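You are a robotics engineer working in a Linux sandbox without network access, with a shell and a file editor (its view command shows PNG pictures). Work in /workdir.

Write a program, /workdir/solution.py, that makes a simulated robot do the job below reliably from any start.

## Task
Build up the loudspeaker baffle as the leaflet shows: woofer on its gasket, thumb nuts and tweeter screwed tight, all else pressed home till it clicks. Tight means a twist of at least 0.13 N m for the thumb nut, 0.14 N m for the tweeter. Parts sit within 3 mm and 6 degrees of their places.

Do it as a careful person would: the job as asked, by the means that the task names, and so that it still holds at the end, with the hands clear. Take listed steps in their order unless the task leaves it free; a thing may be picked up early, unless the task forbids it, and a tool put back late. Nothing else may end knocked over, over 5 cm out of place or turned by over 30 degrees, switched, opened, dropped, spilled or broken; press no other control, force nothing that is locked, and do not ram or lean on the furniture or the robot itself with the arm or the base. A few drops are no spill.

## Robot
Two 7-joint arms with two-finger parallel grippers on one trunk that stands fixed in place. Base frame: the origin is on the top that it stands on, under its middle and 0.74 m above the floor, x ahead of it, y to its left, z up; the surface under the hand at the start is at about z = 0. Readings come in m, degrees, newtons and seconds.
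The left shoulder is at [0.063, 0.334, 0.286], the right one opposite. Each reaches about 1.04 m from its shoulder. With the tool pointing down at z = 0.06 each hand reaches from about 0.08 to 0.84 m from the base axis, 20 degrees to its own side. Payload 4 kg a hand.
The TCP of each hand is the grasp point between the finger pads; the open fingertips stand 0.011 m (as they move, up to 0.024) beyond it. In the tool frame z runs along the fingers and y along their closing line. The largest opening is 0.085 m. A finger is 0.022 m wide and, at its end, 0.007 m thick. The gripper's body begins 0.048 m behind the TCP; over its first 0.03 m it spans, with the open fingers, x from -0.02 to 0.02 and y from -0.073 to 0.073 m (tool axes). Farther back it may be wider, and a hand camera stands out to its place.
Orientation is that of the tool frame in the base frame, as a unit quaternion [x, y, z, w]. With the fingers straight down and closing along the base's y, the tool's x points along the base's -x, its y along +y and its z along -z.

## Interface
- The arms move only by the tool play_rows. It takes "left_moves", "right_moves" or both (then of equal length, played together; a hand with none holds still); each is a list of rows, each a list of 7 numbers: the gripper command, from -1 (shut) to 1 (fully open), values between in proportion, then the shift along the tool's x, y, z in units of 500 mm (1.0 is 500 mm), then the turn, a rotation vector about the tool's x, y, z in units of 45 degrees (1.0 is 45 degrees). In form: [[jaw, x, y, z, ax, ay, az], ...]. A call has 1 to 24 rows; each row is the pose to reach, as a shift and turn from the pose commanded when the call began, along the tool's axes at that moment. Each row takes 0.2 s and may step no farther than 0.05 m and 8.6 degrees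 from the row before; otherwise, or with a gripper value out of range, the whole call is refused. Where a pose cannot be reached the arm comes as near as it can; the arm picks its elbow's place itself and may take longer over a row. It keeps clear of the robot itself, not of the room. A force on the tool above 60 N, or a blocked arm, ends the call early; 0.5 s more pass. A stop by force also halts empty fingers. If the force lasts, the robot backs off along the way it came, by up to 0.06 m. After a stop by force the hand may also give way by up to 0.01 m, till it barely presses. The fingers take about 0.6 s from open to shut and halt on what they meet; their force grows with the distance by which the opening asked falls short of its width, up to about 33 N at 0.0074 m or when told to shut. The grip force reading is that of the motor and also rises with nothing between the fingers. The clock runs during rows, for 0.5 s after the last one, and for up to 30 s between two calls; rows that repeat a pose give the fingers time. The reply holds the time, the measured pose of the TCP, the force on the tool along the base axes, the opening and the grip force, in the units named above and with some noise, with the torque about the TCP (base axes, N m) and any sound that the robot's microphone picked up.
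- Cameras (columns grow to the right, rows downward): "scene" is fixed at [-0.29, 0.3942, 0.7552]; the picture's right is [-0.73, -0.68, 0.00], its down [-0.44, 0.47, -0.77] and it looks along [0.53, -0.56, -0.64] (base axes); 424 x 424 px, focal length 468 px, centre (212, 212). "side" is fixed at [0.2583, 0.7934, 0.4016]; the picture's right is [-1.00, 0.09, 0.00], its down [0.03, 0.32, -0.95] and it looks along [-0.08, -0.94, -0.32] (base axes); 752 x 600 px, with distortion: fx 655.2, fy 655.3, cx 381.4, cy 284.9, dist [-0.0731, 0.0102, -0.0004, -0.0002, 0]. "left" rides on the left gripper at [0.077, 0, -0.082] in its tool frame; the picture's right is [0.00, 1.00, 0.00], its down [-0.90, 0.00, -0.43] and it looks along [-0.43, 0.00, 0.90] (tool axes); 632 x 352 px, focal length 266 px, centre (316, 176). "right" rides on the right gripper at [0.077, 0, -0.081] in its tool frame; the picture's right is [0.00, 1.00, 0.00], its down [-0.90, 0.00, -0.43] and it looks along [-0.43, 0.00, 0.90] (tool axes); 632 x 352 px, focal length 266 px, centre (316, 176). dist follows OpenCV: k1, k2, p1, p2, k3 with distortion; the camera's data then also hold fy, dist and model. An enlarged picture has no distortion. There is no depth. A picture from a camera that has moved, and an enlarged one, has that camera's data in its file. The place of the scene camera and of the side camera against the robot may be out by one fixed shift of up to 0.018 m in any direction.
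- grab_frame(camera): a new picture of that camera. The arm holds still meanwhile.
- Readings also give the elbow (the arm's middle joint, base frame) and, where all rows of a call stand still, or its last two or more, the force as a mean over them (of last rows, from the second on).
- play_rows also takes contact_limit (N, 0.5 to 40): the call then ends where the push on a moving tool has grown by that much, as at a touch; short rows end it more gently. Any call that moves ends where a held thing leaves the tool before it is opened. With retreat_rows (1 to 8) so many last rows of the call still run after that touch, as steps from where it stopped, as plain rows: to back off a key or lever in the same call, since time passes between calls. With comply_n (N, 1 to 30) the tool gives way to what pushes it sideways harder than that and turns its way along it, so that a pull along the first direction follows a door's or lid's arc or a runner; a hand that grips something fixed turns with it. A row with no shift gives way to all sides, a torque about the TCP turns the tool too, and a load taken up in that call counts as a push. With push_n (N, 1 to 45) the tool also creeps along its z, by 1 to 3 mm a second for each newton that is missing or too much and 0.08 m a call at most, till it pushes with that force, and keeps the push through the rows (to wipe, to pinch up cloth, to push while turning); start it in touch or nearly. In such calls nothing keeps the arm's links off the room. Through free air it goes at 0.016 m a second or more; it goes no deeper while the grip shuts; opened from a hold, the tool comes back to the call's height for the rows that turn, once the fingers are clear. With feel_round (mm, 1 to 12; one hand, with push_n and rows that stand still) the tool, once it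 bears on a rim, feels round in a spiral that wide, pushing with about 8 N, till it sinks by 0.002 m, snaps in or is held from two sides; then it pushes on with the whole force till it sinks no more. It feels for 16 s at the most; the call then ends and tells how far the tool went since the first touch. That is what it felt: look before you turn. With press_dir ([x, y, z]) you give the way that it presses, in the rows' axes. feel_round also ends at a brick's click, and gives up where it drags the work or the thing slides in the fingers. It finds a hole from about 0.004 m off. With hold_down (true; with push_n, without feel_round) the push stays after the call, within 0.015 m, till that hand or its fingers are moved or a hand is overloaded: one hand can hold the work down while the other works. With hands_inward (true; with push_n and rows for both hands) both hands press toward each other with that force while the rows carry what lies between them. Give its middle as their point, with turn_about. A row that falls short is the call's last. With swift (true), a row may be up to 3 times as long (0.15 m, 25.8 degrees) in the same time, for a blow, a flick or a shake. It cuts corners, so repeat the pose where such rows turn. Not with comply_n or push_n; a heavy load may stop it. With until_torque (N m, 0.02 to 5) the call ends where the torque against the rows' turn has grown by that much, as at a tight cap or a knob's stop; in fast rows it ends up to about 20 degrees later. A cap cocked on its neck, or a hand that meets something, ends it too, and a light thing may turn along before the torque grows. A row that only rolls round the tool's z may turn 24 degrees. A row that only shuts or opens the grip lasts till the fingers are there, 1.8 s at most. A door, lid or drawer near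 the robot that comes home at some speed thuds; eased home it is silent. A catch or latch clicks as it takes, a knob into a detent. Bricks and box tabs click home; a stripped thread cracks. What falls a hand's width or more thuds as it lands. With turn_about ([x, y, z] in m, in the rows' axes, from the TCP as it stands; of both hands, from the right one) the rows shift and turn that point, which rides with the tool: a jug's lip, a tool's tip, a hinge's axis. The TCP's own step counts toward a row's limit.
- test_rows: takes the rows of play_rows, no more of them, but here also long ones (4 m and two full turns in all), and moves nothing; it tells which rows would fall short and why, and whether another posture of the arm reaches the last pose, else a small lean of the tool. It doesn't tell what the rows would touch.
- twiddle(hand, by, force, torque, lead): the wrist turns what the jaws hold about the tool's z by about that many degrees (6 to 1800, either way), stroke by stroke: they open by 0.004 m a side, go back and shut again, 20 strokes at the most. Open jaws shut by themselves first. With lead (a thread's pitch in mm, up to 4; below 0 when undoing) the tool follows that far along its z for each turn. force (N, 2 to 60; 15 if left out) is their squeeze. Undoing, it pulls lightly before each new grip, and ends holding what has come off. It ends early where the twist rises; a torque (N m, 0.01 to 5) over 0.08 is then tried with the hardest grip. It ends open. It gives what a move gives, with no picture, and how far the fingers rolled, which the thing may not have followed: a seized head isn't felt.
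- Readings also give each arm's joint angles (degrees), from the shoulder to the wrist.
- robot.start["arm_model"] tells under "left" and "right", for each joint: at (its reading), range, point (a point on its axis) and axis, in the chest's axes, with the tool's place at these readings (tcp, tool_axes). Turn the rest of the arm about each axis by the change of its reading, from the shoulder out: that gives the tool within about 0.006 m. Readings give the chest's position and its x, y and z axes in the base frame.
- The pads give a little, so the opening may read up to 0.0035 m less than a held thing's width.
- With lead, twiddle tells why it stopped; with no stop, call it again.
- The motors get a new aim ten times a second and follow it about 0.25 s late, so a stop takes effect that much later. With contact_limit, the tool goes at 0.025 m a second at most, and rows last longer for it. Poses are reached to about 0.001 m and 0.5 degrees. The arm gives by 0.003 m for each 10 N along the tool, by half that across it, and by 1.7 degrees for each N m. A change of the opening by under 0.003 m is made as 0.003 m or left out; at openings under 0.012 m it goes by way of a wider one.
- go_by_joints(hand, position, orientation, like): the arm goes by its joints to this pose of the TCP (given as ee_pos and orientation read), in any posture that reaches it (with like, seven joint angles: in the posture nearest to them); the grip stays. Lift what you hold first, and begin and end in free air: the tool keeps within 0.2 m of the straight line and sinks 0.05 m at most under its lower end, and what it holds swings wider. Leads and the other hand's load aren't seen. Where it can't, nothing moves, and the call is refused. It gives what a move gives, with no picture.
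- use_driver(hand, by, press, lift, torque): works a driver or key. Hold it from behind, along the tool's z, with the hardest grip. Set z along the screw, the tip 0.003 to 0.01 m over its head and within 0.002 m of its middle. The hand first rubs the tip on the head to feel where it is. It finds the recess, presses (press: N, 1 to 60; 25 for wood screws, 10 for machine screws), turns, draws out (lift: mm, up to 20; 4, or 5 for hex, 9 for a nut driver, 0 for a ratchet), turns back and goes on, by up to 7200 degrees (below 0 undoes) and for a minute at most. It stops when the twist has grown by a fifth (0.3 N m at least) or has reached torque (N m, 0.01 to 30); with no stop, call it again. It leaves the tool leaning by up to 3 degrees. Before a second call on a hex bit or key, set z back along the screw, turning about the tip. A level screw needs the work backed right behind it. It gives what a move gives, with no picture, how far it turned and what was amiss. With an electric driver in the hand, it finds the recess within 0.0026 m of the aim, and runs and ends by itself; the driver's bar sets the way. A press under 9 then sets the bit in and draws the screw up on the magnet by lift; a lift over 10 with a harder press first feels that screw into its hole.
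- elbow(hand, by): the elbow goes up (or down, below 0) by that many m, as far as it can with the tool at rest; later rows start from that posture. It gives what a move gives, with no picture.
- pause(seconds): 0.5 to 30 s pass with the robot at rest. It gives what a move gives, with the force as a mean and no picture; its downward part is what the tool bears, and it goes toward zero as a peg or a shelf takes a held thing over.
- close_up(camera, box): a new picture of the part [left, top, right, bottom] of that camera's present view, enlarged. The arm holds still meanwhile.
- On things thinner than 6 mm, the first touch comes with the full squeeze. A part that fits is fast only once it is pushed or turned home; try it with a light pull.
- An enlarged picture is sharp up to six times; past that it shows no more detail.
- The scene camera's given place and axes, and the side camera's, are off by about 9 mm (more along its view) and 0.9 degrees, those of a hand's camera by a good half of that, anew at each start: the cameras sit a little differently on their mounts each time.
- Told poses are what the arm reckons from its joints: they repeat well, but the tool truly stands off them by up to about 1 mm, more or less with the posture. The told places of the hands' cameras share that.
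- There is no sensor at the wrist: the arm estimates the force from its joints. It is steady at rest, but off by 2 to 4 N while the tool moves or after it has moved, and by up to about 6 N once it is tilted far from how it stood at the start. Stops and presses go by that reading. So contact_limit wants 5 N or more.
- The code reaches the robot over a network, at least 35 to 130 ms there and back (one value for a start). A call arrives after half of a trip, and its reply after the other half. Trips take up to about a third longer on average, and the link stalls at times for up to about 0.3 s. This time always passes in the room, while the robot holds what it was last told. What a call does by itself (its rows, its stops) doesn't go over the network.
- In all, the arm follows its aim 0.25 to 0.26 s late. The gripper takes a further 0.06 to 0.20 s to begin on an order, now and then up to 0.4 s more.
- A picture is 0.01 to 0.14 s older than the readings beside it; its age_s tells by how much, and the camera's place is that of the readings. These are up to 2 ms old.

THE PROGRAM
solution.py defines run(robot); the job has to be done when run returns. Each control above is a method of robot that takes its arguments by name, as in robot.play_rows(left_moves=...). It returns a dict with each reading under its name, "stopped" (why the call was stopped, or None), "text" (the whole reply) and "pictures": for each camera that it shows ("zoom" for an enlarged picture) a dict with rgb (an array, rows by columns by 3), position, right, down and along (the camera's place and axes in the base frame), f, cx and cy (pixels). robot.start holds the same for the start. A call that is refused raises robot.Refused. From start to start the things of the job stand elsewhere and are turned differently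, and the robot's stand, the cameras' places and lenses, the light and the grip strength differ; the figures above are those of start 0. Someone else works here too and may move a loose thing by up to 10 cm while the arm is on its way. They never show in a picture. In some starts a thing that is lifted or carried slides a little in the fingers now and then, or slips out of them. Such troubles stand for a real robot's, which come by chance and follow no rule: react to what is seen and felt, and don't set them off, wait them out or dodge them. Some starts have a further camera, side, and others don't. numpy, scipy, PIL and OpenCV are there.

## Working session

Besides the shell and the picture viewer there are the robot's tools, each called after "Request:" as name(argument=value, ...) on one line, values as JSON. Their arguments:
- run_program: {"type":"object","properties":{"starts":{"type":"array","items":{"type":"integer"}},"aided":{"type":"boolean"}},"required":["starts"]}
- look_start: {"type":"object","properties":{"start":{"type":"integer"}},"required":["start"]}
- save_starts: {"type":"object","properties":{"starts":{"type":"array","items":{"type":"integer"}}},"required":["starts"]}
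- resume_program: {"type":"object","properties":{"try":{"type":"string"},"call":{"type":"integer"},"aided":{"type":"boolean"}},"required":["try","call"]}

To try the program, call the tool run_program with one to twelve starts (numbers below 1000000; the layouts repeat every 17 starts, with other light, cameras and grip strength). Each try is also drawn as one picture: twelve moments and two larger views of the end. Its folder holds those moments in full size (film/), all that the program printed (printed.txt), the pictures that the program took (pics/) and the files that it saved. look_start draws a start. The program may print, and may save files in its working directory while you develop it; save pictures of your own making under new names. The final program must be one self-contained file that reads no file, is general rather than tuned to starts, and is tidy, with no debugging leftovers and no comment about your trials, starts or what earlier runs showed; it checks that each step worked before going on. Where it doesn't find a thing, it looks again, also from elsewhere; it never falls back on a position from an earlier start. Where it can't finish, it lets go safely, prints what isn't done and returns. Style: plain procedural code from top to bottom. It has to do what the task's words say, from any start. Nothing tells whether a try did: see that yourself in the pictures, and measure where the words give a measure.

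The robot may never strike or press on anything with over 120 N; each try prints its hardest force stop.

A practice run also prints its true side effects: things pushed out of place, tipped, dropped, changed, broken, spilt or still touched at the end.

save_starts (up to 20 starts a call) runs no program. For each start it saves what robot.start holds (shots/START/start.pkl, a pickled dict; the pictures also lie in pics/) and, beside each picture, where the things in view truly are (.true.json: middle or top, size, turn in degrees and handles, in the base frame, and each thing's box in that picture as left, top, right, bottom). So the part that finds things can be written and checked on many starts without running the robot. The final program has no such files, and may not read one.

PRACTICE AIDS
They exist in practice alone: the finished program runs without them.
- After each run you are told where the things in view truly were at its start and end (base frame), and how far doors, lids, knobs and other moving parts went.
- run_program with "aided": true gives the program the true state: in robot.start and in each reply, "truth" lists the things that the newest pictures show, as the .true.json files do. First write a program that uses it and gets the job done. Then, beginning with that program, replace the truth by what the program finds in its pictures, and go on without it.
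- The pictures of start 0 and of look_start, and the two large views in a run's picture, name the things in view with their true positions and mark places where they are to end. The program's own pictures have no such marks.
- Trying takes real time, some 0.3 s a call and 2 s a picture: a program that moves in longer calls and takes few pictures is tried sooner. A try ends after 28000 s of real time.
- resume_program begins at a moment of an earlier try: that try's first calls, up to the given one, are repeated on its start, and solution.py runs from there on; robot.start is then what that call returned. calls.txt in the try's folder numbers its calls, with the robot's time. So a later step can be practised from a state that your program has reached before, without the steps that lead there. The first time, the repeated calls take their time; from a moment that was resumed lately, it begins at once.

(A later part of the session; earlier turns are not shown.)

```bash
cd /workdir; cat src/10_geometry.py src/20_parts.py src/30_edges.py
```

```text
import re
from itertools import islice

import cv2
import numpy as np
from scipy.spatial.transform import Rotation

MM = 0.001
X, Y, Z = np.eye(3)


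# ---------------------------------------------------------------- poses (4 x 4 matrices)

def pose(position=(0, 0, 0), turn=None):
    """A pose from a position and a rotation matrix."""
    out = np.eye(4)
    out[:3, 3] = position
    if turn is not None:
        out[:3, :3] = turn
    return out


def shift(x, y, z):
    return pose((x, y, z))


def spin(axis, degrees):
    return pose(turn=Rotation.from_rotvec(np.radians(degrees) * np.asarray(axis, float)).as_matrix())


def inverse(T):
    return np.linalg.inv(T)


def apply(T, points):
    return np.asarray(points) @ T[:3, :3].T + T[:3, 3]


def unit(v):
    v = np.asarray(v, float)
    return v / np.maximum(np.linalg.norm(v, axis=-1, keepdims=True), 1e-12)


def axes(z, x):
    """The rotation whose z is given and whose x is nearest to the given x."""
    z = unit(z)
    x = unit(x - z * np.dot(x, z))
    return np.column_stack([x, np.cross(z, x), z])


def nudge(step):
    """A pose from a shift (m) and a rotation vector (radians)."""
    return pose(step[:3], cv2.Rodrigues(np.asarray(step[3:], float))[0])


def difference(A, B):
    """The shift and rotation vector that lead from A to B, in A's axes."""
    D = inverse(A) @ B
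    return np.concatenate([D[:3, 3], Rotation.from_matrix(D[:3, :3]).as_rotvec()])


def apart(A, B):
    """Distance (m) and angle (degrees) between two poses."""
    d = difference(A, B)
    return np.linalg.norm(d[:3]), np.degrees(np.linalg.norm(d[3:]))


def heading(v):
    return np.degrees(np.arctan2(v[1], v[0]))


def wrap(degrees, period=360):
    return (degrees + period / 2) % period - period / 2


def grid(*spans):
    """All combinations of values from -reach to reach, for spans given as (reach, step)."""
    values = [np.arange(-round(reach / step), round(reach / step) + 1) * step for reach, step in spans]
    return np.stack(np.meshgrid(*values, indexing="ij"), -1).reshape(-1, len(spans))


# ---------------------------------------------------------------- the parts (given in mm, z up as assembled)

def box(x0, x1, y0, y1, z0, z1):
    return "box", np.array([x0 + x1, y0 + y1, z0 + z1]) * MM / 2, np.array([x1 - x0, y1 - y0, z1 - z0]) * MM / 2


def drum(radius, z0, z1, x=0, y=0):
    return "drum", np.array([x, y, (z0 + z1) / 2]) * MM, np.array([radius, radius, (z1 - z0) / 2]) * MM


def ring(radius, z, x=0, y=0):
    return np.array([x, y, z]) * MM, radius * MM


def line(a, b):
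    return np.array(a) * MM, np.array(b) * MM


def loop(*corners):
    return [line(a, b) for a, b in zip(corners, corners[1:] + corners[:1])]


def at(x, y, z):
    return shift(x * MM, y * MM, z * MM)


def hold(width, half, low, high, frame=np.eye(4), fenced=False):
    """Where the pads may lie: they close along the frame's y, on a face from -half to half and from low to high.

    On a fenced face they may not reach beyond low.
    """
    x, z = np.meshgrid(np.linspace(-half, half, 5), np.linspace(low, high, 15))
    return dict(frame=frame, width=width * MM, face=np.column_stack([x.ravel(), z.ravel()]) * MM,
                fences=[(np.eye(4), low * MM)] if fenced else [])


UPRIGHT, ON_SIDE, UPSIDE_DOWN = np.eye(4), spin(X, 90), spin(X, 180)
GREY = [(-1.5, 0.25), (0.05, 0.3), (-0.19, -0.02)]


def leaded(length, thickness, height, tint):
    middle, half = at(0, 0, height / 2), thickness / 2 - 0.5
    return dict(tint=tint, solids=[box(-length / 2, length / 2, -thickness / 2, thickness / 2, 0, height),
                                   drum(0.8, -8, 0, -7.5), drum(0.8, -8, 0, 7.5)], rounding=0.8 * MM,
                holds=[hold(length, half, 0, height, spin(Z, 90))],
                spares=[hold(length, half, 0, height / 2, middle @ spin(Z, 90) @ spin(Y, a), True) for a in (0, 180)]
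                + [hold(height, half, 9, length / 2, middle @ spin(Z, 90) @ spin(X, a), True) for a in (90, -90)],
                turn=180, leans=range(-60, 61, 5), floor=0, entry=8 * MM, seat=0, top=height * MM,
                rests=[ON_SIDE], falls=[spin(Y, 90), UPSIDE_DOWN, UPRIGHT])


def coil(radius):
    return dict(tint=GREY, solids=[drum(radius, 0, 2), drum(radius, 18, 20)], bulk=[drum(radius - 1.5, 2, 18)],
                rings=[ring(3.25, 20)], holds=[hold(2 * radius, 2, 0, 20)],
                turn=15, leans=range(-45, 46, 15), floor=1.5 * MM, entry=13.5 * MM, seat=1.5 * MM, top=20 * MM,
                rests=[UPRIGHT], falls=[ON_SIDE])


FOOTPRINTS = [(1.65, 13.55, 5), (-17.5, 16.05, 6.5), (20.8, 20.05, 4.6)]
EARS = [(x, y) for x in (-47.4, 47.4) for y in (-47.4, 47.4)]

# solids have edges that a picture shows; bulk only hides things and is in the way; rings and lines are further edges.
# turn: the part is the same after so many degrees.  leans: how the tool may lean against its z when fitting it.
# floor: how low the fingertips may reach on it.  entry: how far over its place it first meets what takes it.
# rests: how it lies on a bench, the handiest way first.  falls: how else it may lie after a fall.
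# stops: how else it may be laid down, to turn it over in two goes.
# sure: the share of its outline that a picture has to show, where that is more than usual.
KINDS = {
    "mat": dict(
        solids=[box(-114, 36, -323, -273, 0, 17)], turn=360, rests=[UPRIGHT],
        lines=loop((166, 353, 0), (166, -353, 0), (-166, -353, 0), (-166, 353, 0))),
    "leaflet": dict(
        solids=[], body=[box(-5, 200, -217, 217, -10, 335)], turn=360, rests=[spin(Y, 33)],
        lines=loop((0, -57, 11), (0, -184, 11), (0, -184, 73), (0, -57, 73))
        + loop((0, 210, 0), (0, -210, 0), (0, -210, 320), (0, 210, 320))),
    "baffle": dict(
        tint=[(-0.5, 1), (0.1, 0.7), (-0.9, -0.1)],
        solids=[box(-160, 160, -90, 90, 0, 18), drum(4, 18, 28, 136, 72), drum(2.7, 18, 28, 136, -72),
                *(drum(2.5, 18, 35, x - 80, y) for x, y in EARS)],
        rings=[ring(44.6, 18, -80), ring(19.2, 18, 30), ring(15.1, 18, 30, 64), ring(15.1, 18, 30, -64)],
        turn=360, rests=[UPRIGHT]),
    "stand": dict(solids=[box(-67, 67, -8, 8, 0, 8), box(-8, 8, -67, 67, 0, 8)], turn=90, rests=[UPRIGHT]),
    "gasket": dict(
        tint=[(-0.7, 0.1), (0.26, 0.6), (-0.4, -0.1)],
        solids=[], bulk=[], rings=[ring(63, 3), ring(47, 3)], body=[drum(63, 0, 3)],
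        holds=[hold(16, 8, 0, 3, at(0, 55, 0)), hold(16, 8, 0, 3, at(0, 55, 0) @ spin(Z, 180))],
        turn=15, leans=[0], floor=-1 * MM, entry=17 * MM, seat=0, sure=0.6, rests=[UPRIGHT]),
    "woofer": dict(
        tint=GREY,
        solids=[drum(60, 0, 3), drum(28, 36, 50.5), *(drum(9, 0, 3, x, y) for x, y in EARS)],
        bulk=[drum(40, 3, 11), drum(32, 11, 21), drum(24, 21, 36), drum(26.5, 50, 52)],
        rings=[ring(26.5, 52), ring(47, 3), *(ring(3, 3, x, y) for x, y in EARS)],
        holds=[hold(56, 2, 36, 50, spin(Z, a)) for a in (0, 30, 60)],
        turn=90, leans=[0], floor=32 * MM, entry=14 * MM, seat=0, rests=[UPRIGHT]),
    "nut": dict(
        tint=[(-1, 1.3), (-0.05, 0.7), (-2.5, -0.4)],
        solids=[drum(8.3, 0.4, 13)], rings=[ring(7.5, 14), ring(2.7, 14), ring(2.7, 0)], bulk=[drum(7.5, 0, 14)],
        holds=[hold(16.5, 1.5, 1, 13)], turn=15, leans=range(-45, 46, 15), floor=5 * MM, entry=11 * MM, seat=4.7 * MM,
        top=14 * MM, pitch=0.8, nip=40, rests=[UPRIGHT], falls=[ON_SIDE, UPSIDE_DOWN], stops=[ON_SIDE]),
    "tweeter": dict(
        tint=GREY,
        solids=[drum(18.4, 0, 12), drum(25.6, 12, 28), drum(16.2, 28, 36)],
        holds=[hold(51.5, 2, 12, 28)], turn=15, leans=range(-45, 46, 15), floor=15 * MM, entry=12 * MM, seat=4.5 * MM,
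        top=36 * MM, pitch=2.3, nip=4, rests=[UPRIGHT], falls=[ON_SIDE, UPSIDE_DOWN], stops=[ON_SIDE]),
    "board": dict(
        tint=[(-0.7, 0.4), (-0.8, -0.08), (-0.6, -0.15)],
        solids=[box(-28, 28, -80, 80, 0, 12), drum(3, 12, 25.5, -3, 52), drum(3, 12, 25.5, -3, -50.7)],
        rings=[ring(4.5, 12, 18, 72), ring(3.16, 12, 18, -72),
               *(ring(2.3, 12, x, y) for x in (-7.5, 7.5) for y, _, _ in FOOTPRINTS)],
        printed=[edge for y, a, b in FOOTPRINTS for a, b in ((a, b), (a - 1, b - 1))
                 for edge in loop((a, y + b, 12), (a, y - b, 12), (-a, y - b, 12), (-a, y + b, 12))],
        holds=[hold(56, 11, 0, 12, spin(Z, a)) for a in (90, -90)],
        spares=[hold(6, 1, 14, 25, at(-3, y, 0) @ spin(Z, a), True) for y in (52, -50.7) for a in (0, 180)],
        turn=360, leans=range(-30, 31, 15), floor=3 * MM, entry=10 * MM, seat=1.5 * MM, top=12 * MM, sure=0.65,
        rests=[UPRIGHT]),
    "treble capacitor": leaded(27, 10, 20, [(0.1, 0.9), (0.15, 0.5), (-2.5, -0.5)]),
    "bass capacitor": leaded(32, 13, 25, [(-1.3, 0.3), (0.6, 2), (-0.4, 0.05)]),
    "resistor": leaded(40, 9, 16, [(0.35, 1.4), (0.02, 0.24), (-0.19, 0)]),
    "large coil": coil(19),
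    "small coil": coil(14.5),
    "tube": dict(
        tint=GREY,
        solids=[drum(15, 0, 80), drum(18, 12, 15)], rings=[ring(13, 0), ring(13, 80)],
        holds=[hold(30, 2, 48, 76)], spares=[hold(30, 2, 18, 44, fenced=True)], cant=16, turn=15, leans=range(-60, 61, 15), floor=40 * MM, entry=12 * MM, seat=1.5 * MM, top=80 * MM, span=21 * MM,
        rests=[UPRIGHT, spin(Y, 92.7)], falls=[UPSIDE_DOWN]),
}

# The leaflet's steps: the part, what takes it, its place there, and how it is made fast.
STEPS = [
    ("gasket", "baffle", at(-80, 0, 18), "lay"),
    ("woofer", "baffle", at(-80, 0, 21), "lay"),
    *(("nut", "baffle", at(x - 80, y, 24), "screw") for x, y in (EARS[0], EARS[3], EARS[1], EARS[2])),
    ("tweeter", "baffle", at(30, 0, 6), "screw"),
    ("board", "baffle", at(118, 0, 18), "press"),
    ("treble capacitor", "board", at(0, 1.65, 12), "plug"),
    ("resistor", "board", at(0, 20.8, 12), "plug"),
    ("bass capacitor", "board", at(0, -17.5, 12), "plug"),
    ("large coil", "board", at(-3, -50.7, 12), "press"),
    ("small coil", "board", at(-3, 52, 12), "press"),
    ("tube", "baffle", at(30, 64, 6), "press"),
    ("tube", "baffle", at(30, -64, 6), "press"),
]

TWIST = 0.2  # N m, well over what counts as tight

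# What must not be touched, with some air round it: the robot's own posts (base frame), the room (the mat's frame).
POSTS = [drum(62, 0, 340, 60, 330), drum(62, 0, 340, 60, -330), drum(54, 0, 90), box(-120, 88, -33, 33, 78, 120),
         box(-150, 10, -25, 25, 100, 600)]
FURNITURE = [box(420, 500, -900, 900, 0, 900), box(335, 500, -900, 900, 385, 1200),
             box(-175, 122, -560, -394, 0, 28), drum(29, 0, 136, 85, -424), box(-75, 38, -450, -406, 0, 80),
             drum(12, 0, 45, -130, -428), box(-140, 125, -560, -464, 0, 136), box(-200, 200, -900, -540, 0, 140),
             box(165, 420, -900, -475, 0, 300), box(-170, 170, 480, 900, 0, 70), box(165, 420, 480, 900, 0, 300)]


def masses(kind):
    """The solids of a kind of part that hide what lies behind them."""
    return kind["solids"] + kind.get("bulk", [])


def body(kind):
    """The solids of a kind of part that a hand has to keep clear of."""
    return kind.get("body") or masses(kind)


def skin(solids, step=6 * MM):
    """Points spread over the solids' sides."""
    points = []
    for shape, middle, half in solids:
        x, y, z = (np.linspace(-h, h, int(2 * h / step) + 2) for h in half)
        if shape == "drum":
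            rim = ring_points(np.zeros(3), half[0], step)[0]
        else:
            rim = np.array([(a, b, 0) for a in x for b in y if abs(a) == half[0] or abs(b) == half[1]])
        points += [middle + rim + height * Z for height in z]
    return np.concatenate(points)


def resting(kind, rest):
    """The part's pose when it lies in that way with its middle over the origin."""
    points = apply(rest, skin(body(kind)))
    middle = (points.min(0) + points.max(0)) / 2
    return shift(-middle[0], -middle[1], -points[:, 2].min()) @ rest



def spins_freely(kind, T):
    """Whether the part looks the same however it is turned about the vertical."""
    return kind["turn"] < 90 and abs(T[2, 2]) > 0.99


def yaws(kind, T, step):
    """The turns about the vertical, in such steps, at which a part that lies as at T looks different."""
    return [0] if spins_freely(kind, T) else np.arange(0, kind["turn"] if abs(T[2, 2]) > 0.99 else 360, step)
# ---------------------------------------------------------------- fitting shapes to edges in a picture

def project(view, points):
    """Pixels (counted so that a pixel's middle is whole) of points given in the base frame."""
    p = (points - view["pose"][:3, 3]) @ view["pose"][:3, :3]
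    return view["f"] * p[..., :2] / np.maximum(p[..., 2:], 0.01) + view["centre"]


def on_level(view, pixels, z):
    """The points at height z that these pixels show."""
    rays = np.concatenate([(np.asarray(pixels, float) - view["centre"]) / view["f"],
                           np.ones(np.shape(pixels)[:-1] + (1,))], -1) @ view["pose"][:3, :3].T
    eye = view["pose"][:3, 3]
    return eye + rays * (z - eye[2]) / np.minimum(rays[..., 2:], -0.05)


def in_picture(view, pixels, border=2):
    rows, columns = view["rgb"].shape[:2]
    return ((pixels >= border) & (pixels < np.array([columns, rows]) - 1 - border)).all(-1)


def hidden(solids, points, eye, shrink=0.35 * MM):
    """Which points one of the solids hides from the eye (all in the solids' frame)."""
    rays = eye - points
    rays = np.where(np.abs(rays) < 1e-9, 1e-9, rays)
    out = np.zeros(len(points), bool)
    for kind, middle, half in solids:
        start, half = points - middle, np.maximum(half - shrink, 0.1 * MM)
        a, b = (-half - start) / rays, (half - start) / rays
        enter, leave = np.minimum(a, b), np.maximum(a, b)
        if kind == "drum":
            qa = (rays[:, :2] ** 2).sum(1)
            qb = (rays[:, :2] * start[:, :2]).sum(1)
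            room = qb ** 2 - qa * ((start[:, :2] ** 2).sum(1) - half[0] ** 2)
            root = np.where(room > 0, np.sqrt(np.abs(room)), -1.0)
            enter[:, 0] = enter[:, 1] = (-qb - root) / qa
            leave[:, 0] = leave[:, 1] = (-qb + root) / qa
        out |= np.maximum(enter.max(1), 0) < np.minimum(leave.min(1), 1)
    return out


def line_points(a, b, step):
    n = max(int(np.linalg.norm(b - a) / step), 1)
    t = (np.arange(n)[:, None] + 1) / (n + 1)
    return a + t * (b - a), np.tile(unit(b - a), (n, 1))


def ring_points(middle, radius, step):
    a = np.linspace(0, 2 * np.pi, 4 * int(np.pi * radius / step / 2 + 1), endpoint=False)
    out = np.column_stack([np.cos(a), np.sin(a), 0 * a])
    return middle + radius * out, np.cross(Z, out)


def outline(shape, eye, step):
    """Points on the edges of a shape that the eye sees, with the edges' directions (shape's frame)."""
    found = [ring_points(m, r, step) for m, r in shape.get("rings", [])]
    found += [line_points(a, b, step) for a, b in shape.get("lines", [])]
    for kind, middle, half in shape["solids"]:
        if kind == "drum":
            found += [ring_points(middle + s * half[2] * Z, half[0], step) for s in (-1, 1)]
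            toward = (eye - middle) * (1, 1, 0)
            cosine = half[0] / max(np.linalg.norm(toward), 1e-6)
            for s in (-1, 1) if cosine < 0.8 else ():
                side = half[0] * (cosine * unit(toward) + s * np.sqrt(1 - cosine ** 2) * np.cross(Z, unit(toward)))
                found.append(line_points(middle + side - half[2] * Z, middle + side + half[2] * Z, step))
        elif kind == "box":
            rounding = shape.get("rounding", 0)
            for along, a, b in ((X, Y, Z), (Y, Z, X), (Z, X, Y)):
                for a, b in ((a, b), (-a, b), (a, -b), (-a, -b)):
                    edge = middle + (a + b) * (half - rounding)
                    seen = [np.dot(eye - edge, n) > 0 for n in (a, b)]
                    if any(seen):
                        out = unit(a + b) if all(seen) else unit(np.cross(along, eye - edge))
                        edge = edge + rounding * out * np.sign(np.dot(out, a + b))
                        found.append(line_points(edge - along * half, edge + along * half, step))
    points, directions = (np.concatenate(v) for v in zip(*found))
    keep = ~hidden(masses(shape), points, eye)
    return points[keep], directions[keep]


def visible_edges(view, shape, T, screens=(), spacing=5):
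    """The outline of a shape at T as far as the picture shows it; screens are (solids, pose) in front of it."""
    eye = view["pose"][:3, 3]
    step = spacing * np.linalg.norm(T[:3, 3] - eye) / view["f"]
    points, directions = outline(shape, apply(inverse(T), eye), step)
    world = apply(T, points)
    keep = in_picture(view, project(view, world))
    for solids, S in [*screens, *view["screens"]]:
        back = inverse(S)
        keep &= ~hidden(solids, apply(back, world), apply(back, eye), -0.5 * MM)
    return points[keep], directions[keep]


def pixels_and_normals(view, T, points, directions):
    pixels = project(view, apply(T, points))
    along = unit(project(view, apply(T, points + 1e-4 * directions)) - pixels)
    return pixels, along[:, ::-1] * (1, -1)


def edge_field(view, blur):
    """Per pixel the direction of the edge (angle doubled), of length near 1 where an edge is clear."""
    blur = round(blur, 1)
    if blur not in view["fields"]:
        soft = cv2.GaussianBlur(np.sqrt(view["rgb"] + 20), (0, 0), blur)
        gx, gy = (cv2.Sobel(soft, cv2.CV_32F, a, 1 - a, scale=blur / 8) for a in (1, 0))
        xx, yy, xy = (gx * gx).sum(2), (gy * gy).sum(2), (gx * gy).sum(2)
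        floor = 4 * np.median((xx + yy)[::4, ::4]) + 0.012
        view["fields"][blur] = np.dstack([xx - yy, 2 * xy]) / (xx + yy + floor)[..., None]
    return view["fields"][blur]


def edge_scores(view, poses, points, directions, blur):
    """For each of many poses, how well the picture's edges follow the outline (-1 to 1)."""
    field = edge_field(view, blur)
    turns, places = poses[:, :3, :3].transpose(0, 2, 1), poses[:, None, :3, 3]
    pixels = project(view, points @ turns + places)
    along = unit(project(view, (points + 1e-4 * directions) @ turns + places) - pixels)
    inside = in_picture(view, pixels, 0)
    at = np.where(inside[..., None], np.rint(pixels), 0).astype(int)
    g = field[at[..., 1], at[..., 0]]
    fit = g[..., 0] * (along[..., 1] ** 2 - along[..., 0] ** 2) - 2 * g[..., 1] * along[..., 0] * along[..., 1]
    return (fit * inside).mean(1)


def nearest_edges(view, pixels, normals, reach):
    """Along each normal, the offset of the best edge within reach (pixels) and how clear it is (0 to 1)."""
    offsets = np.arange(-np.ceil(reach) - 4, np.ceil(reach) + 4.1, 0.5)
    strip = 0
    for side in (-1.5, -0.5, 0.5, 1.5):
        at = (pixels + side * normals[:, ::-1] * (1, -1))[:, None] + offsets[:, None] * normals[:, None]
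        strip = strip + cv2.remap(view["rgb"], at.astype(np.float32), None, cv2.INTER_LINEAR,
                                  borderMode=cv2.BORDER_REPLICATE) / 4
    t = np.arange(-6, 7)
    slope = t * np.exp(-t ** 2 / 8.0)
    strength = np.linalg.norm(cv2.filter2D(strip, -1, (slope / slope[7:].sum())[None]), axis=2)
    clear = strength ** 2 / (strength ** 2 + 10.0 ** 2)
    peak = (strength >= np.roll(strength, 1, 1)) & (strength > np.roll(strength, -1, 1))
    merit = peak * (np.abs(offsets) <= reach) * clear * strength ** 0.3 * np.exp(-(offsets / reach) ** 2)
    best = np.clip(merit.argmax(1), 1, len(offsets) - 2)
    rows = np.arange(len(pixels))
    a, b, c = (strength[rows, best + k] for k in (-1, 0, 1))
    exact = offsets[best] + 0.5 * np.clip(0.5 * (c - a) / np.maximum(2 * b - a - c, 1e-6), -1, 1)
    return exact, np.where(merit[rows, best] > 0, clear[rows, best], 0)


def refine(view, shape, T, frame, freedom, screens=(), reaches=(6, 4, 3, 2.5, 2, 2)):
    """Move the shape onto the picture's edges.

    freedom tells how far it may be off along (m) and about (radians) the axes of frame.
    Returns its pose and the share of its outline that lies on edges.
    """
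    free = np.flatnonzero(freedom)
    basis = np.eye(6)[free] * np.asarray(freedom)[free, None]
    local, total, share = inverse(frame) @ T, np.zeros(len(free)), 0.0
    for reach in reaches:
        points, directions = visible_edges(view, shape, T, screens)
        if len(points) < 12:
            return T, 0.0
        pixels, normals = pixels_and_normals(view, T, points, directions)
        offsets, clear = nearest_edges(view, pixels, normals, reach)
        moved = [project(view, apply(frame @ nudge((total + 0.01 * e) @ basis) @ local, points))
                 for e in np.eye(len(free))]
        J = np.column_stack([100 * ((m - pixels) * normals).sum(1) for m in moved])
        step = np.zeros(len(free))
        for _ in range(4):
            weight = clear / (1 + ((offsets - J @ step) / (0.3 * reach)) ** 2) ** 2 / 9
            step = np.linalg.solve(J.T * weight @ J + np.eye(len(free)), J.T * weight @ offsets - total)
        total += step
        T = frame @ nudge(total @ basis) @ local
        share = np.mean((clear > 0.4) & (np.abs(offsets - J @ step) < 1.5))
    return T, share
```

```bash
cd /workdir; cat src/40_room.py src/50_move.py src/60_plan.py
```

```text
# ---------------------------------------------------------------- where an arm can go

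SHOULDERS = {"left": np.array([0.06, 0.33, 0.2857]), "right": np.array([0.06, -0.33, 0.2857])}
UPPER_ARM, FOREARM, WRIST = 0.4208, 0.3144, 0.3095
WIDEST = 85.3 * MM
ROOM = 12 * MM  # kept round a hand on its way
DOWN = spin(X, 180)


def fingertip(opening):
    """How far the fingertips stand beyond the TCP: they come forward as the jaws close."""
    return np.sqrt((57.5 * MM) ** 2 - (37 * MM - (WIDEST - opening) / 2) ** 2) - 33 * MM


def pads(opening):
    """The fingers as solids in the tool's frame."""
    y, z = opening / MM / 2, fingertip(opening) / MM
    return [solid for s in (-1, 1) for solid in (box(-11, 11, *sorted((s * y, s * (y + 7.5))), z - 38, z),
                                                 box(-14, 14, *sorted((s * (y + 2), s * (y + 16))), z - 60, z - 25))]


def hand_solids(opening):
    """The whole hand, with some air round it, as solids in the tool's frame."""
    return pads(opening) + [box(-62, 106, -80, 80, -165, -45), drum(58, -340, -165)]


def hand_balls(opening):
    """The hand as balls (x, y, z, radius) in the tool's frame."""
    y, z = opening / MM / 2, fingertip(opening) / MM
    half = [(x, y + 3.5, z - back, 3.5) for x in (-7.5, -2.5, 2.5, 7.5) for back in (3.5, 9, 15, 21, 28, 35)]
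    half += [(x, y + out, z, 0) for x in (-11, 11) for out in (0, 7)]
    half += [(x, y + out, z - back, 6) for x in (-8, 8) for out, back in ((7, 31), (12, 38), (18, 44), (24, 51))]
    half += [(x, t * (y + 25) + (1 - t) * 62, z - 88 + 37 * t, 12) for x in (-5, 5) for t in (0, 0.4, 0.75)]
    half += [(x, t * (y + 7) + (1 - t) * 13, -70 + t * (z + 25), 8) for x in (-13, 13) for t in (0.1, 0.5, 0.9)]
    half += [(0, 15, -72, 24), (-45, 10, -84, 16), (-45, 10, -100, 16), (66, 26, -138, 23), (86, 6, -82, 17)]
    whole = half + [(x, -y, z, r) for x, y, z, r in half]
    whole += [(60, 0, -96, 18), (88, 0, -97, 18), (66, 0, -138, 23), (0, 0, -310, 55)]
    whole += [(0, 0, z, 44) for z in (-108, -135, -165, -200, -235, -270)]
    return np.array(whole) * MM


def load_balls(kind, T):
    """A part as balls, with T its pose in the tool's frame."""
    points = apply(T, skin(body(kind), 12 * MM))
    return np.column_stack([points, np.full(len(points), 1 * MM)])


def named(job, name):
    return [t for t in job["things"] if t["name"] == name]


def obstacles(job, but=None):
    """All that is in a hand's way, as (solids, pose)."""
    found = [(POSTS, np.eye(4))] + [(FURNITURE, mat["pose"]) for mat in named(job, "mat")]
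    return found + [(body(KINDS[t["name"]]), t["pose"]) for t in job["things"] if t is not but]


def clearance(bodies, tools, balls, enough=30 * MM):
    """For each tool pose, the least gap between its balls and the bench or the bodies."""
    points = (balls[:, :3] @ tools[:, :3, :3].transpose(0, 2, 1) + tools[:, None, :3, 3]).reshape(-1, 3)
    radii = np.tile(balls[:, 3], len(tools))
    gaps, lowest = np.minimum(points[:, 2] - radii, enough), points[:, 2] - radii - enough
    for solids, T in bodies:
        for shape, middle, half in solids:
            centre, reach = apply(T, middle), np.abs(T[:3, :3]) @ half
            near = np.flatnonzero(lowest < centre[2] + reach[2])
            for k in (1, 0):
                near = near[np.abs(points[near, k] - centre[k]) < reach[k] + radii[near] + enough]
            out = np.abs((points[near] - centre) @ T[:3, :3])
            if shape == "drum":
                out[:, 0], out[:, 1] = np.hypot(out[:, 0], out[:, 1]), -1
            out -= half
            gap = np.linalg.norm(np.maximum(out, 0), axis=1) + np.minimum(out.max(1), 0)
            gaps[near] = np.minimum(gaps[near], gap - radii[near])
    return gaps.reshape(len(tools), -1).min(1)


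def about(axis, angles):
    return Rotation.from_rotvec(np.outer(angles, axis))


def stances(hand, tools):
    """Tool poses in terms that suit the arm: the wrist's distance and bearing from the shoulder, the TCP's height,
    the tool's lean (two numbers) and its roll, which is 0 with the camera on the far side (m and radians)."""
    wrist = tools[:, :3, 3] - WRIST * tools[:, :3, 2] - SHOULDERS[hand]
    bearing = np.arctan2(wrist[:, 1], wrist[:, 0])
    local = (about(Z, -bearing) * Rotation.from_matrix(tools[:, :3, :3])).as_matrix()
    lean = unit(np.cross(-Z, local[:, :, 2])) * np.arccos(np.clip(-local[:, 2:, 2], -1, 1))
    camera = Rotation.from_rotvec(-lean).apply(local[:, :, 0])
    return np.column_stack([np.hypot(wrist[:, 0], wrist[:, 1]), bearing, tools[:, 2, 3], lean[:, :2],
                            np.arctan2(camera[:, 1], camera[:, 0])])


def tools_at(hand, stance):
    """The inverse of stances."""
    distance, bearing, height, lean_x, lean_y, roll = stance.T
    turns = about(Z, bearing) * Rotation.from_rotvec(np.column_stack([lean_x, lean_y, 0 * roll])) * about(Z, roll)
    tools = np.tile(np.eye(4), (len(stance), 1, 1))
    tools[:, :3, :3] = turns.as_matrix() @ DOWN[:3, :3]
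    tools[:, :3, 3] = SHOULDERS[hand] + about(Z, bearing).apply(X) * distance[:, None] + WRIST * tools[:, :3, 2]
    tools[:, 2, 3] = height
    return tools


def joint_angles(hand, tools):
    """The joint angles (degrees) for each tool pose, with the elbow straight up."""
    wrist = tools[:, :3, 3] - WRIST * tools[:, :3, 2] - SHOULDERS[hand]
    bearing, out = np.arctan2(wrist[:, 1], wrist[:, 0]), np.hypot(wrist[:, 0], wrist[:, 1])
    bend = np.arccos(np.clip(((wrist ** 2).sum(1) - UPPER_ARM ** 2 - FOREARM ** 2) / (2 * UPPER_ARM * FOREARM), -1, 1))
    pitch = np.arctan2(out, wrist[:, 2]) - np.arctan2(FOREARM * np.sin(bend), UPPER_ARM + FOREARM * np.cos(bend))
    rest = (about(Z, bearing) * about(Y, pitch + bend)).inv().as_matrix() @ tools[:, :3, :3] * (-1, -1, 1)
    sign = np.where(rest[:, 0, 2] < 0, -1, 1)
    side = 1 if hand == "left" else -1
    return np.degrees(np.column_stack([
        -side * bearing, pitch, 0 * bend, bend, side * np.arctan2(sign * rest[:, 1, 2], sign * rest[:, 0, 2]),
        sign * np.arccos(np.clip(rest[:, 2, 2], -1, 1)), side * np.arctan2(sign * rest[:, 2, 1], -sign * rest[:, 2, 0])]))


def toward_limits(hand, tools):
    """For each tool pose, how near the arm is to each of its limits: 0 when far from it, 1 at it."""
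    joints, stance = np.abs(joint_angles(hand, tools)), stances(hand, tools)
    return np.maximum([(joints[:, 3] - 130) / 13, (45 - joints[:, 3]) / 25, (joints[:, 5] - 95) / 18,
                       (joints[:, 0] - 110) / 50, (np.degrees(np.abs(stance[:, 5])) - 100) / 65,
                       (0.17 - stance[:, 0]) / 0.02], 0)


def strain(hand, tools):
    """How awkward each tool pose is for the arm: 0 when easy, infinite when out of reach."""
    shares = toward_limits(hand, tools)
    return np.where((shares > 1).any(0), np.inf, 2 * (shares ** 2).sum(0))


def between(hand, a, b):
    """Tool poses from one stance to another, in small steps."""
    count = int(max(np.abs(b - a) / (0.008, 0.015, 0.008, 0.02, 0.02, 0.06))) + 2
    return tools_at(hand, np.linspace(a, b, count))


def ways_out(hand, tool, bodies, balls):
    """Short clear moves from the pose to one with free air over it, the shortest first."""
    need = min(clearance(bodies, tool[None], balls)[0], ROOM) - 1 * MM
    for step in sorted(grid((0.12, 0.04), (0.12, 0.04)), key=np.linalg.norm):
        aside = shift(*step, 0.1 * np.linalg.norm(step)) @ tool
        a, b, c = stances(hand, np.array([tool, aside, shift(0, 0, max(0.22 - aside[2, 3], 0)) @ aside]))
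        leg, upward = between(hand, a, b), between(hand, b, c)
        if np.isfinite(strain(hand, upward)).all() and (clearance(bodies, np.vstack([leg, upward]), balls) > need).all():
            yield leg


def route(hand, start, goal, bodies, balls):
    """The lowest way up, across and down from start to goal that keeps clear: its three legs, or None."""
    ends = np.array([start, goal])
    a, b = stances(hand, ends)
    gaps, limit = clearance(bodies, ends, balls), max(toward_limits(hand, ends).max(), 1) + 0.1
    for height in np.arange(min(a[2], b[2]), 0.42, 0.015):
        up, over = a.copy(), b.copy()
        up[2], over[2] = max(a[2], height), max(b[2], height)
        legs = [between(hand, a, up), between(hand, up, over), between(hand, over, b)]
        gone = np.linalg.norm(legs[1][:, None, :3, 3] - ends[:, :3, 3], axis=2)
        needs = [gaps[0], (gaps + 0.15 * gone).min(1), gaps[1]]
        if toward_limits(hand, np.vstack(legs)).max() < limit and all(
                (clearance(bodies, legs[k], balls) > np.minimum(needs[k], ROOM) - 1 * MM).all() for k in (1, 0, 2)):
            return legs
    return None


def way_up(hand, tool, bodies, balls):
    """The legs of a clear way to a high pose near the shoulder, from which the hand can swing past the whole room."""
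    for leg in islice(ways_out(hand, tool, bodies, balls), 10):
        drawn_in = tools_at(hand, stances(hand, leg[-1:]) * (0, 1, 0, 0, 0, 1) + (0.36, 0, 0.3, 0, 0, 0))[0]
        legs = route(hand, leg[-1], drawn_in, bodies, balls)
        if legs:
            return [leg, *legs]
    return None


def roundabout(hand, start, goal, bodies, balls):
    """The legs of a clear way that first gets out into free air at both ends, or None."""
    first, last = (next(ways_out(hand, T, bodies, balls), None) for T in (start, goal))
    if first is None or last is None:
        return None
    across = route(hand, first[-1], last[-1], bodies, balls)
    if across:
        return [first, *across, last[::-1]]
    up, down = (way_up(hand, T, bodies, balls) for T in (start, goal))
    across = up and down and route(hand, up[-1][-1], down[-1][-1], bodies, balls)
    return across and [*up, *across, *(leg[::-1] for leg in down[::-1])]

# ---------------------------------------------------------------- moving a hand

def require(condition, what):
    """Break off the present attempt unless the condition holds."""
    if not condition:
        raise RuntimeError(what)


def command(job, control, **arguments):
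    reply = getattr(job["robot"], control)(**arguments)
    if "left_ee_pos" in reply:
        job["reading"] = reply
        for sound in re.findall("snap|click|pop", reply["text"].partition("heard:")[2]):
            job["clicked"] = sound != "pop"
    return reply


def tool_pose(job, hand):
    return pose(job["reading"][hand + "_ee_pos"], Rotation.from_quat(job["reading"][hand + "_orientation"]).as_matrix())


def opening(job, hand):
    return job["reading"][hand + "_gripper_width"]


def whole_hand(job, hand):
    return hand_solids(opening(job, hand)), tool_pose(job, hand)


def raised(T, height):
    return shift(0, 0, height) @ T


def rows_from(job, hand, tools):
    """The rows that lead from the pose last asked of the hand through these poses."""
    rows, turn = [], np.zeros(3)
    for T in tools:
        d = difference(job["aim"][hand], T)
        turn = min((d[3:], d[3:] - 2 * np.pi * unit(d[3:])), key=lambda v: np.linalg.norm(v - turn))
        rows.append([job["jaw"][hand], *(d[:3] / 0.5).tolist(), *(np.degrees(turn) / 45).tolist()])
    return {hand + "_moves": rows}


def play(job, hand, tools, **options):
    """Take the tool through these poses, one a row; the last reply.

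    The joints move in small jumps, so the pose asked is a better base for the next rows than the pose read,
    as long as the two agree.
    """
    for first in range(0, len(tools), 20):
        some = tools[first:first + 20]
        reply = command(job, "play_rows", **rows_from(job, hand, some), **options)
        error = difference(some[-1], tool_pose(job, hand))
        astray = reply["stopped"] or "push_n" in options or np.linalg.norm(error[:3]) > 1.3 * MM
        job["aim"][hand] = some[-1] @ nudge(error if astray else 0.3 * error)
        if reply["stopped"]:
            break
    return reply


def paced(tools, stride):
    """Rows along a finely stepped way, slower at its ends."""
    steps = np.array([apart(a, b) for a, b in zip(tools, tools[1:])])
    effort = np.concatenate([[0], np.cumsum(np.maximum(steps[:, 0] / stride, steps[:, 1] / 8) + 1e-9)])
    count = int(effort[-1]) + 2
    marks = np.interp(np.arange(1, count + 1), [0, 1, count - 1, count], [0, 0.5, count - 1.5, count - 1])
    places = np.interp(marks / (count - 1) * effort[-1], effort, np.arange(len(tools)))
    firsts = np.minimum(places.astype(int), len(tools) - 2)
    return [tools[k] @ nudge((p - k) * difference(tools[k], tools[k + 1])) for k, p in zip(firsts, places)]


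def straight(job, hand, goal, stride=0.03, rest=0, **options):
    """Move the tool along a straight line, and keep it there for some rows."""
    return play(job, hand, paced([job["aim"][hand], goal], stride) + [goal] * rest, **options)


def settle(job, hand, goal, within=0.8 * MM):
    """Bring the tool as exactly to a nearby pose as its joints allow."""
    for _ in range(4):
        require(not straight(job, hand, goal, rest=1, contact_limit=12)["stopped"], "the hand met something")
        if near(tool_pose(job, hand), goal, within, 0.5):
            break
    require(near(tool_pose(job, hand), goal, 2.5 * MM, 2), "the hand fell short")


def near(A, B, distance, degrees):
    return np.all(np.less(apart(A, B), (distance, degrees)))


def set_jaws(job, hand, width):
    job["jaw"][hand] = float(np.clip(2 * width / WIDEST - 1, -1, 1))
    return play(job, hand, [job["aim"][hand]])


def sample(tools, count):
    return [tools[round(k)] for k in np.linspace(0, len(tools) - 1, min(len(tools), count))]


def reachable(job, hand, tools):
    """Whether the arm says that it can follow these poses from where it stands."""
    try:
        return "every row is in reach" in command(job, "test_rows", **rows_from(job, hand, sample(tools, 24)))["text"]
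    except job["robot"].Refused:
        return False


def way_to(job, hand, start, goal, load=None, width=WIDEST, beside=None):
    """Rows that lead clear of everything from start to goal, or None.

    load is what the hand carries; beside is the other hand, unless that is taken to be parked.
    """
    balls = hand_balls(width)
    if load:
        balls = np.concatenate([balls, load_balls(KINDS[load["thing"]["name"]], load["held"])])
    bodies = obstacles(job, load and load["thing"]) + [beside or (hand_solids(WIDEST), parking(other(hand)))]
    legs = route(hand, start, goal, bodies, balls) or roundabout(hand, start, goal, bodies, balls)
    if not legs:
        return None
    legs = [leg for leg in legs if not near(leg[0], leg[-1], 1 * MM, 0.5)]
    return [T for leg in legs for T in paced(leg, 0.035 if load else 0.045)] + [goal]


def travel(job, hand, goal, load=None):
    """Go to a pose in free air."""
    tools = way_to(job, hand, job["aim"][hand], goal, load, opening(job, hand), whole_hand(job, other(hand)))
    require(tools and reachable(job, hand, tools), "no way leads there")
    require(not play(job, hand, tools)["stopped"], "the hand was stopped on its way")
    if not near(tool_pose(job, hand), goal, 3 * MM, 2):
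        settle(job, hand, goal)


def parking(hand):
    side = 1 if hand == "left" else -1
    return tools_at(hand, np.array([[0.36, 0.6 * side, 0.3, 0, 0, 0]]))[0]


def straighten(job, hand, goal):
    """Go by the joints to a high pose, so that the arm ends with its elbow up and its wrist unwound."""
    command(job, "go_by_joints", hand=hand, position=goal[:3, 3].tolist(),
            orientation=Rotation.from_matrix(goal[:3, :3]).as_quat().tolist(),
            like=joint_angles(hand, goal[None])[0].tolist())
    job["aim"][hand] = tool_pose(job, hand)


def unwind(job, hand, tool):
    """Roll the hand back to a pose that it has had, the way that unwinds the wrist, and put its elbow up again."""
    wound = job["reading"][hand + "_joint angles"][6] * np.sign(SHOULDERS[hand][1])
    angle = wrap(wound + heading((inverse(job["aim"][hand]) @ tool)[:2, 0])) - wound
    play(job, hand, [job["aim"][hand] @ spin(Z, a) for a in np.linspace(0, angle, int(abs(angle) / 20) + 2)])
    if abs(job["reading"][hand + "_joint angles"][2]) > 25:
        command(job, "elbow", hand=hand, by=0.3)
        job["aim"][hand] = tool_pose(job, hand)


def park(job, hand):
    """Take an empty hand out of the way."""
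    if apart(tool_pose(job, hand), parking(hand))[0] > 0.02:
        travel(job, hand, parking(hand))
    if abs(job["reading"][hand + "_joint angles"][2]) > 25:
        straighten(job, hand, parking(hand))


def other(hand):
    return "right" if hand == "left" else "left"


# ---------------------------------------------------------------- choosing how to take and bring a part

BACK = 45 * MM
STEEPEST = 61


def grip_on(place, lean, supports):
    """The tool's pose in a hold's frame that lays the pads on most of its face, or None.

    The fingertips stay over the supports, given as (the hold's frame, the height to stay over).
    """
    turn = spin(Y, 180 + lean)
    across, along = turn[[0, 2], 0], turn[[0, 2], 2]
    middle = place["face"].mean(0)
    tips = middle + np.mgrid[-24:24.1:0.5, -24:24.1:0.5].reshape(2, -1).T * MM
    for frame, level in supports + place["fences"]:
        up = frame[2, [0, 2]]
        lowest = tips @ up - 11 * MM * abs(across @ up) - 14 * MM * max(along @ up, 0)
        tips = tips[lowest + frame[2, 3] > level - 1e-6]
    offsets = place["face"] - tips[:, None]
    inside = np.minimum(11 * MM - np.abs(offsets @ across), 18 * MM - np.abs(offsets @ along + 18 * MM))
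    cover = np.clip(inside / (3 * MM), 0, 1).mean(1)
    if not len(tips) or cover.max() < 0.03:
        return None, 0
    best = np.argmax(cover - 2 * np.linalg.norm(tips - 8 * MM * along - middle, axis=1))
    return shift(tips[best, 0], 0, tips[best, 1]) @ turn @ shift(0, 0, -fingertip(place["width"])), cover[best]


def ease(hand, tools, width, bodies):
    """For each pose in which the fingers are to shut or open: its cost, the opening and the shift that leads away."""
    best = np.full(len(tools), np.inf), np.zeros(len(tools)), np.zeros((len(tools), 3))
    upward = np.tile(BACK * Z, (len(tools), 1))
    for extra, spare, away in ((0, 16, upward), (1, 8, upward), (2, 10, -BACK * tools[:, :3, 2])):
        gap = min(width + spare * MM, WIDEST)
        line_out = np.repeat(tools[None], 4, 0)
        line_out[:, :, :3, 3] += np.array([0.08, 0.35, 0.7, 1])[:, None, None] * away
        cost = extra + np.maximum(strain(hand, tools), strain(hand, line_out[-1]))
        some = np.flatnonzero(cost < best[0])
        if not len(some):
            continue
        room = clearance(bodies, line_out[:, some].reshape(-1, 4, 4), hand_balls(gap)).reshape(4, -1).min(0)
        room = np.minimum(room, clearance(bodies, line_out[-1, some], hand_balls(WIDEST)))
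        free = np.minimum(*(clearance(bodies, tools[some], hand_balls(w)) for w in (gap, width))) > -1.1 * MM
        cost[some] += np.where(free & (room > 0.5 * MM), 12 * np.exp(-np.maximum(room, 0) / (1.5 * MM)), np.inf)
        better = some[cost[some] < best[0][some]]
        best[0][better], best[1][better], best[2][better] = cost[better], gap, away[better]
    return best


def upright_ways(kind, poses, frame, lean, cant):
    """Of the poses and their look-alike turns, those in which the leaning tool comes from above and closes level."""
    turned = np.array([T @ spin(Z, angle) for T in poses for angle in range(0, 360, kind["turn"])])
    tools = turned @ frame @ spin(Y, 180 + lean)
    good = (np.abs(tools[:, 2, 1]) < np.sin(np.radians(cant))) & (-tools[:, 2, 2] > np.cos(np.radians(STEEPEST)))
    return turned[good], np.flatnonzero(good) // (360 // kind["turn"])


def transfers(job, thing, sources, targets, final, extras=None, spare=False):
    """Ways to take the thing from one of the source poses to one of the target poses, the easiest first."""
    kind, bodies, plans = KINDS[thing["name"]], obstacles(job, thing), []
    cant = kind.get("cant", 5) if spare else 5
    level = inverse(thing["ground"])
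    for place in kind["holds"] + (kind.get("spares", []) if spare else []):
        for lean in kind["leans"] if final else range(-180, 180, 15):
            starts, source = upright_ways(kind, level @ sources, place["frame"], lean, cant)
            ends, target = upright_ways(kind, targets, place["frame"], lean, cant)
            if not len(starts) or not len(ends):
                continue
            lowest = kind["floor"] if kind["floor"] < 0 else 1.2 * MM
            supports = [(starts[0] @ place["frame"], lowest),
                        (ends[0] @ place["frame"], ends[0][2, 3] + kind["floor"] if final else lowest + 0.3 * MM)]
            grip, cover = grip_on(place, lean, supports)
            if grip is None:
                continue
            grip, starts = place["frame"] @ grip, thing["ground"] @ starts
            tilts = np.degrees(np.arccos(np.clip([-(T @ grip)[2, 2] for T in (starts[0], ends[0])], -1, 1)))
            for hand in SHOULDERS:
                taking = ease(hand, starts @ grip, place["width"], bodies)
                if np.isinf(taking[0]).all():
                    continue
                leaving = ease(hand, ends @ grip, place["width"], bodies)
                eyes = unit((ends @ grip @ MOUNT)[:, :3, 3] - ends[:, :3, 3])
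                leaving[0][:] += 1.5 * final / np.maximum(eyes[:, 2], 0.1)
                rolls = [stances(hand, T @ grip)[:, 5] for T in (starts, ends)]
                cost = taking[0][:, None] + leaving[0] + 0.3 * np.abs(rolls[0][:, None] - rolls[1])
                cost += ((tilts / 40) ** 2).sum() - 2 * cover + (0 if extras is None else extras[target])
                for number in set(source):
                    mine = np.where((source == number)[:, None], cost, np.inf)
                    for i, j in zip(*np.unravel_index(np.argsort(mine, None)[:12:4], cost.shape)):
                        if np.isfinite(mine[i, j]):
                            plans.append(dict(cost=cost[i, j], hand=hand, grip=grip, width=place["width"], final=final,
                                              source=number, start=starts[i], end=ends[j],
                                              taking=(taking[1][i], taking[2][i]), leaving=(leaving[1][j], leaving[2][j])))
    return sorted(plans, key=lambda plan: plan["cost"])


def free_spots(job, thing, count=5):
    """Places on the mat, near the thing, with room all round."""
    grid = apply(named(job, "mat")[0]["pose"], np.mgrid[-0.19:0.13:0.02, -0.31:0.32:0.02, 0:1].reshape(3, -1).T)
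    radius = np.linalg.norm(np.ptp(skin(body(KINDS[thing["name"]])), axis=0)) / 2
    heights = np.array([pose(p) for p in grid])
    flat = [(solids, shift(0, 0, 0.5) @ T) for solids, T in obstacles(job, thing)]
    room = clearance(flat, shift(0, 0, 0.5) @ heights, np.array([[0, 0, 0.005, radius]]), 0.05)
    cost = np.where(room > 5 * MM, 0.1 * np.linalg.norm(grid - thing["pose"][:3, 3], axis=1) - room, np.inf)
    spots = []
    while len(spots) < count and np.isfinite(cost.min()):
        spots.append(grid[cost.argmin()])
        cost[np.linalg.norm(grid - spots[-1], axis=1) < 0.07] = np.inf
    return spots


def detours(job, thing, goal):
    """Ways to lay the thing on a free spot so that it can be taken better from there."""
    kind, plans = KINDS[thing["name"]], []
    for rank, rest in enumerate(kind["rests"] + kind.get("stops", [])):
        stops = [pose(spot) @ spin(Z, yaw) @ resting(kind, rest)
                 for spot in free_spots(job, thing) for yaw in yaws(kind, rest, 30)]
        onward = np.full(len(stops), 30.0 + 10 * rank)
        for plan in transfers(job, dict(thing, ground=np.eye(4)), stops, [goal], True) if stops else ():
            onward[plan["source"]] = min(onward[plan["source"]], plan["cost"])
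        for spare in (False, True) if stops else ():
            if not any(plan["cost"] < 20 for plan in plans):
                plans += transfers(job, thing, [thing["pose"]], stops, False, onward + 4 + 3 * spare, spare)
    return plans


def plans_for(job, thing, goal):
    """Ways to go on with the thing, straight to its goal or by way of a free spot, the easiest first."""
    plans = transfers(job, thing, [thing["pose"]], [goal], True)
    if not plans or plans[0]["cost"] > 10:
        plans += detours(job, thing, goal)
    return sorted(plans, key=lambda plan: plan["cost"])
```

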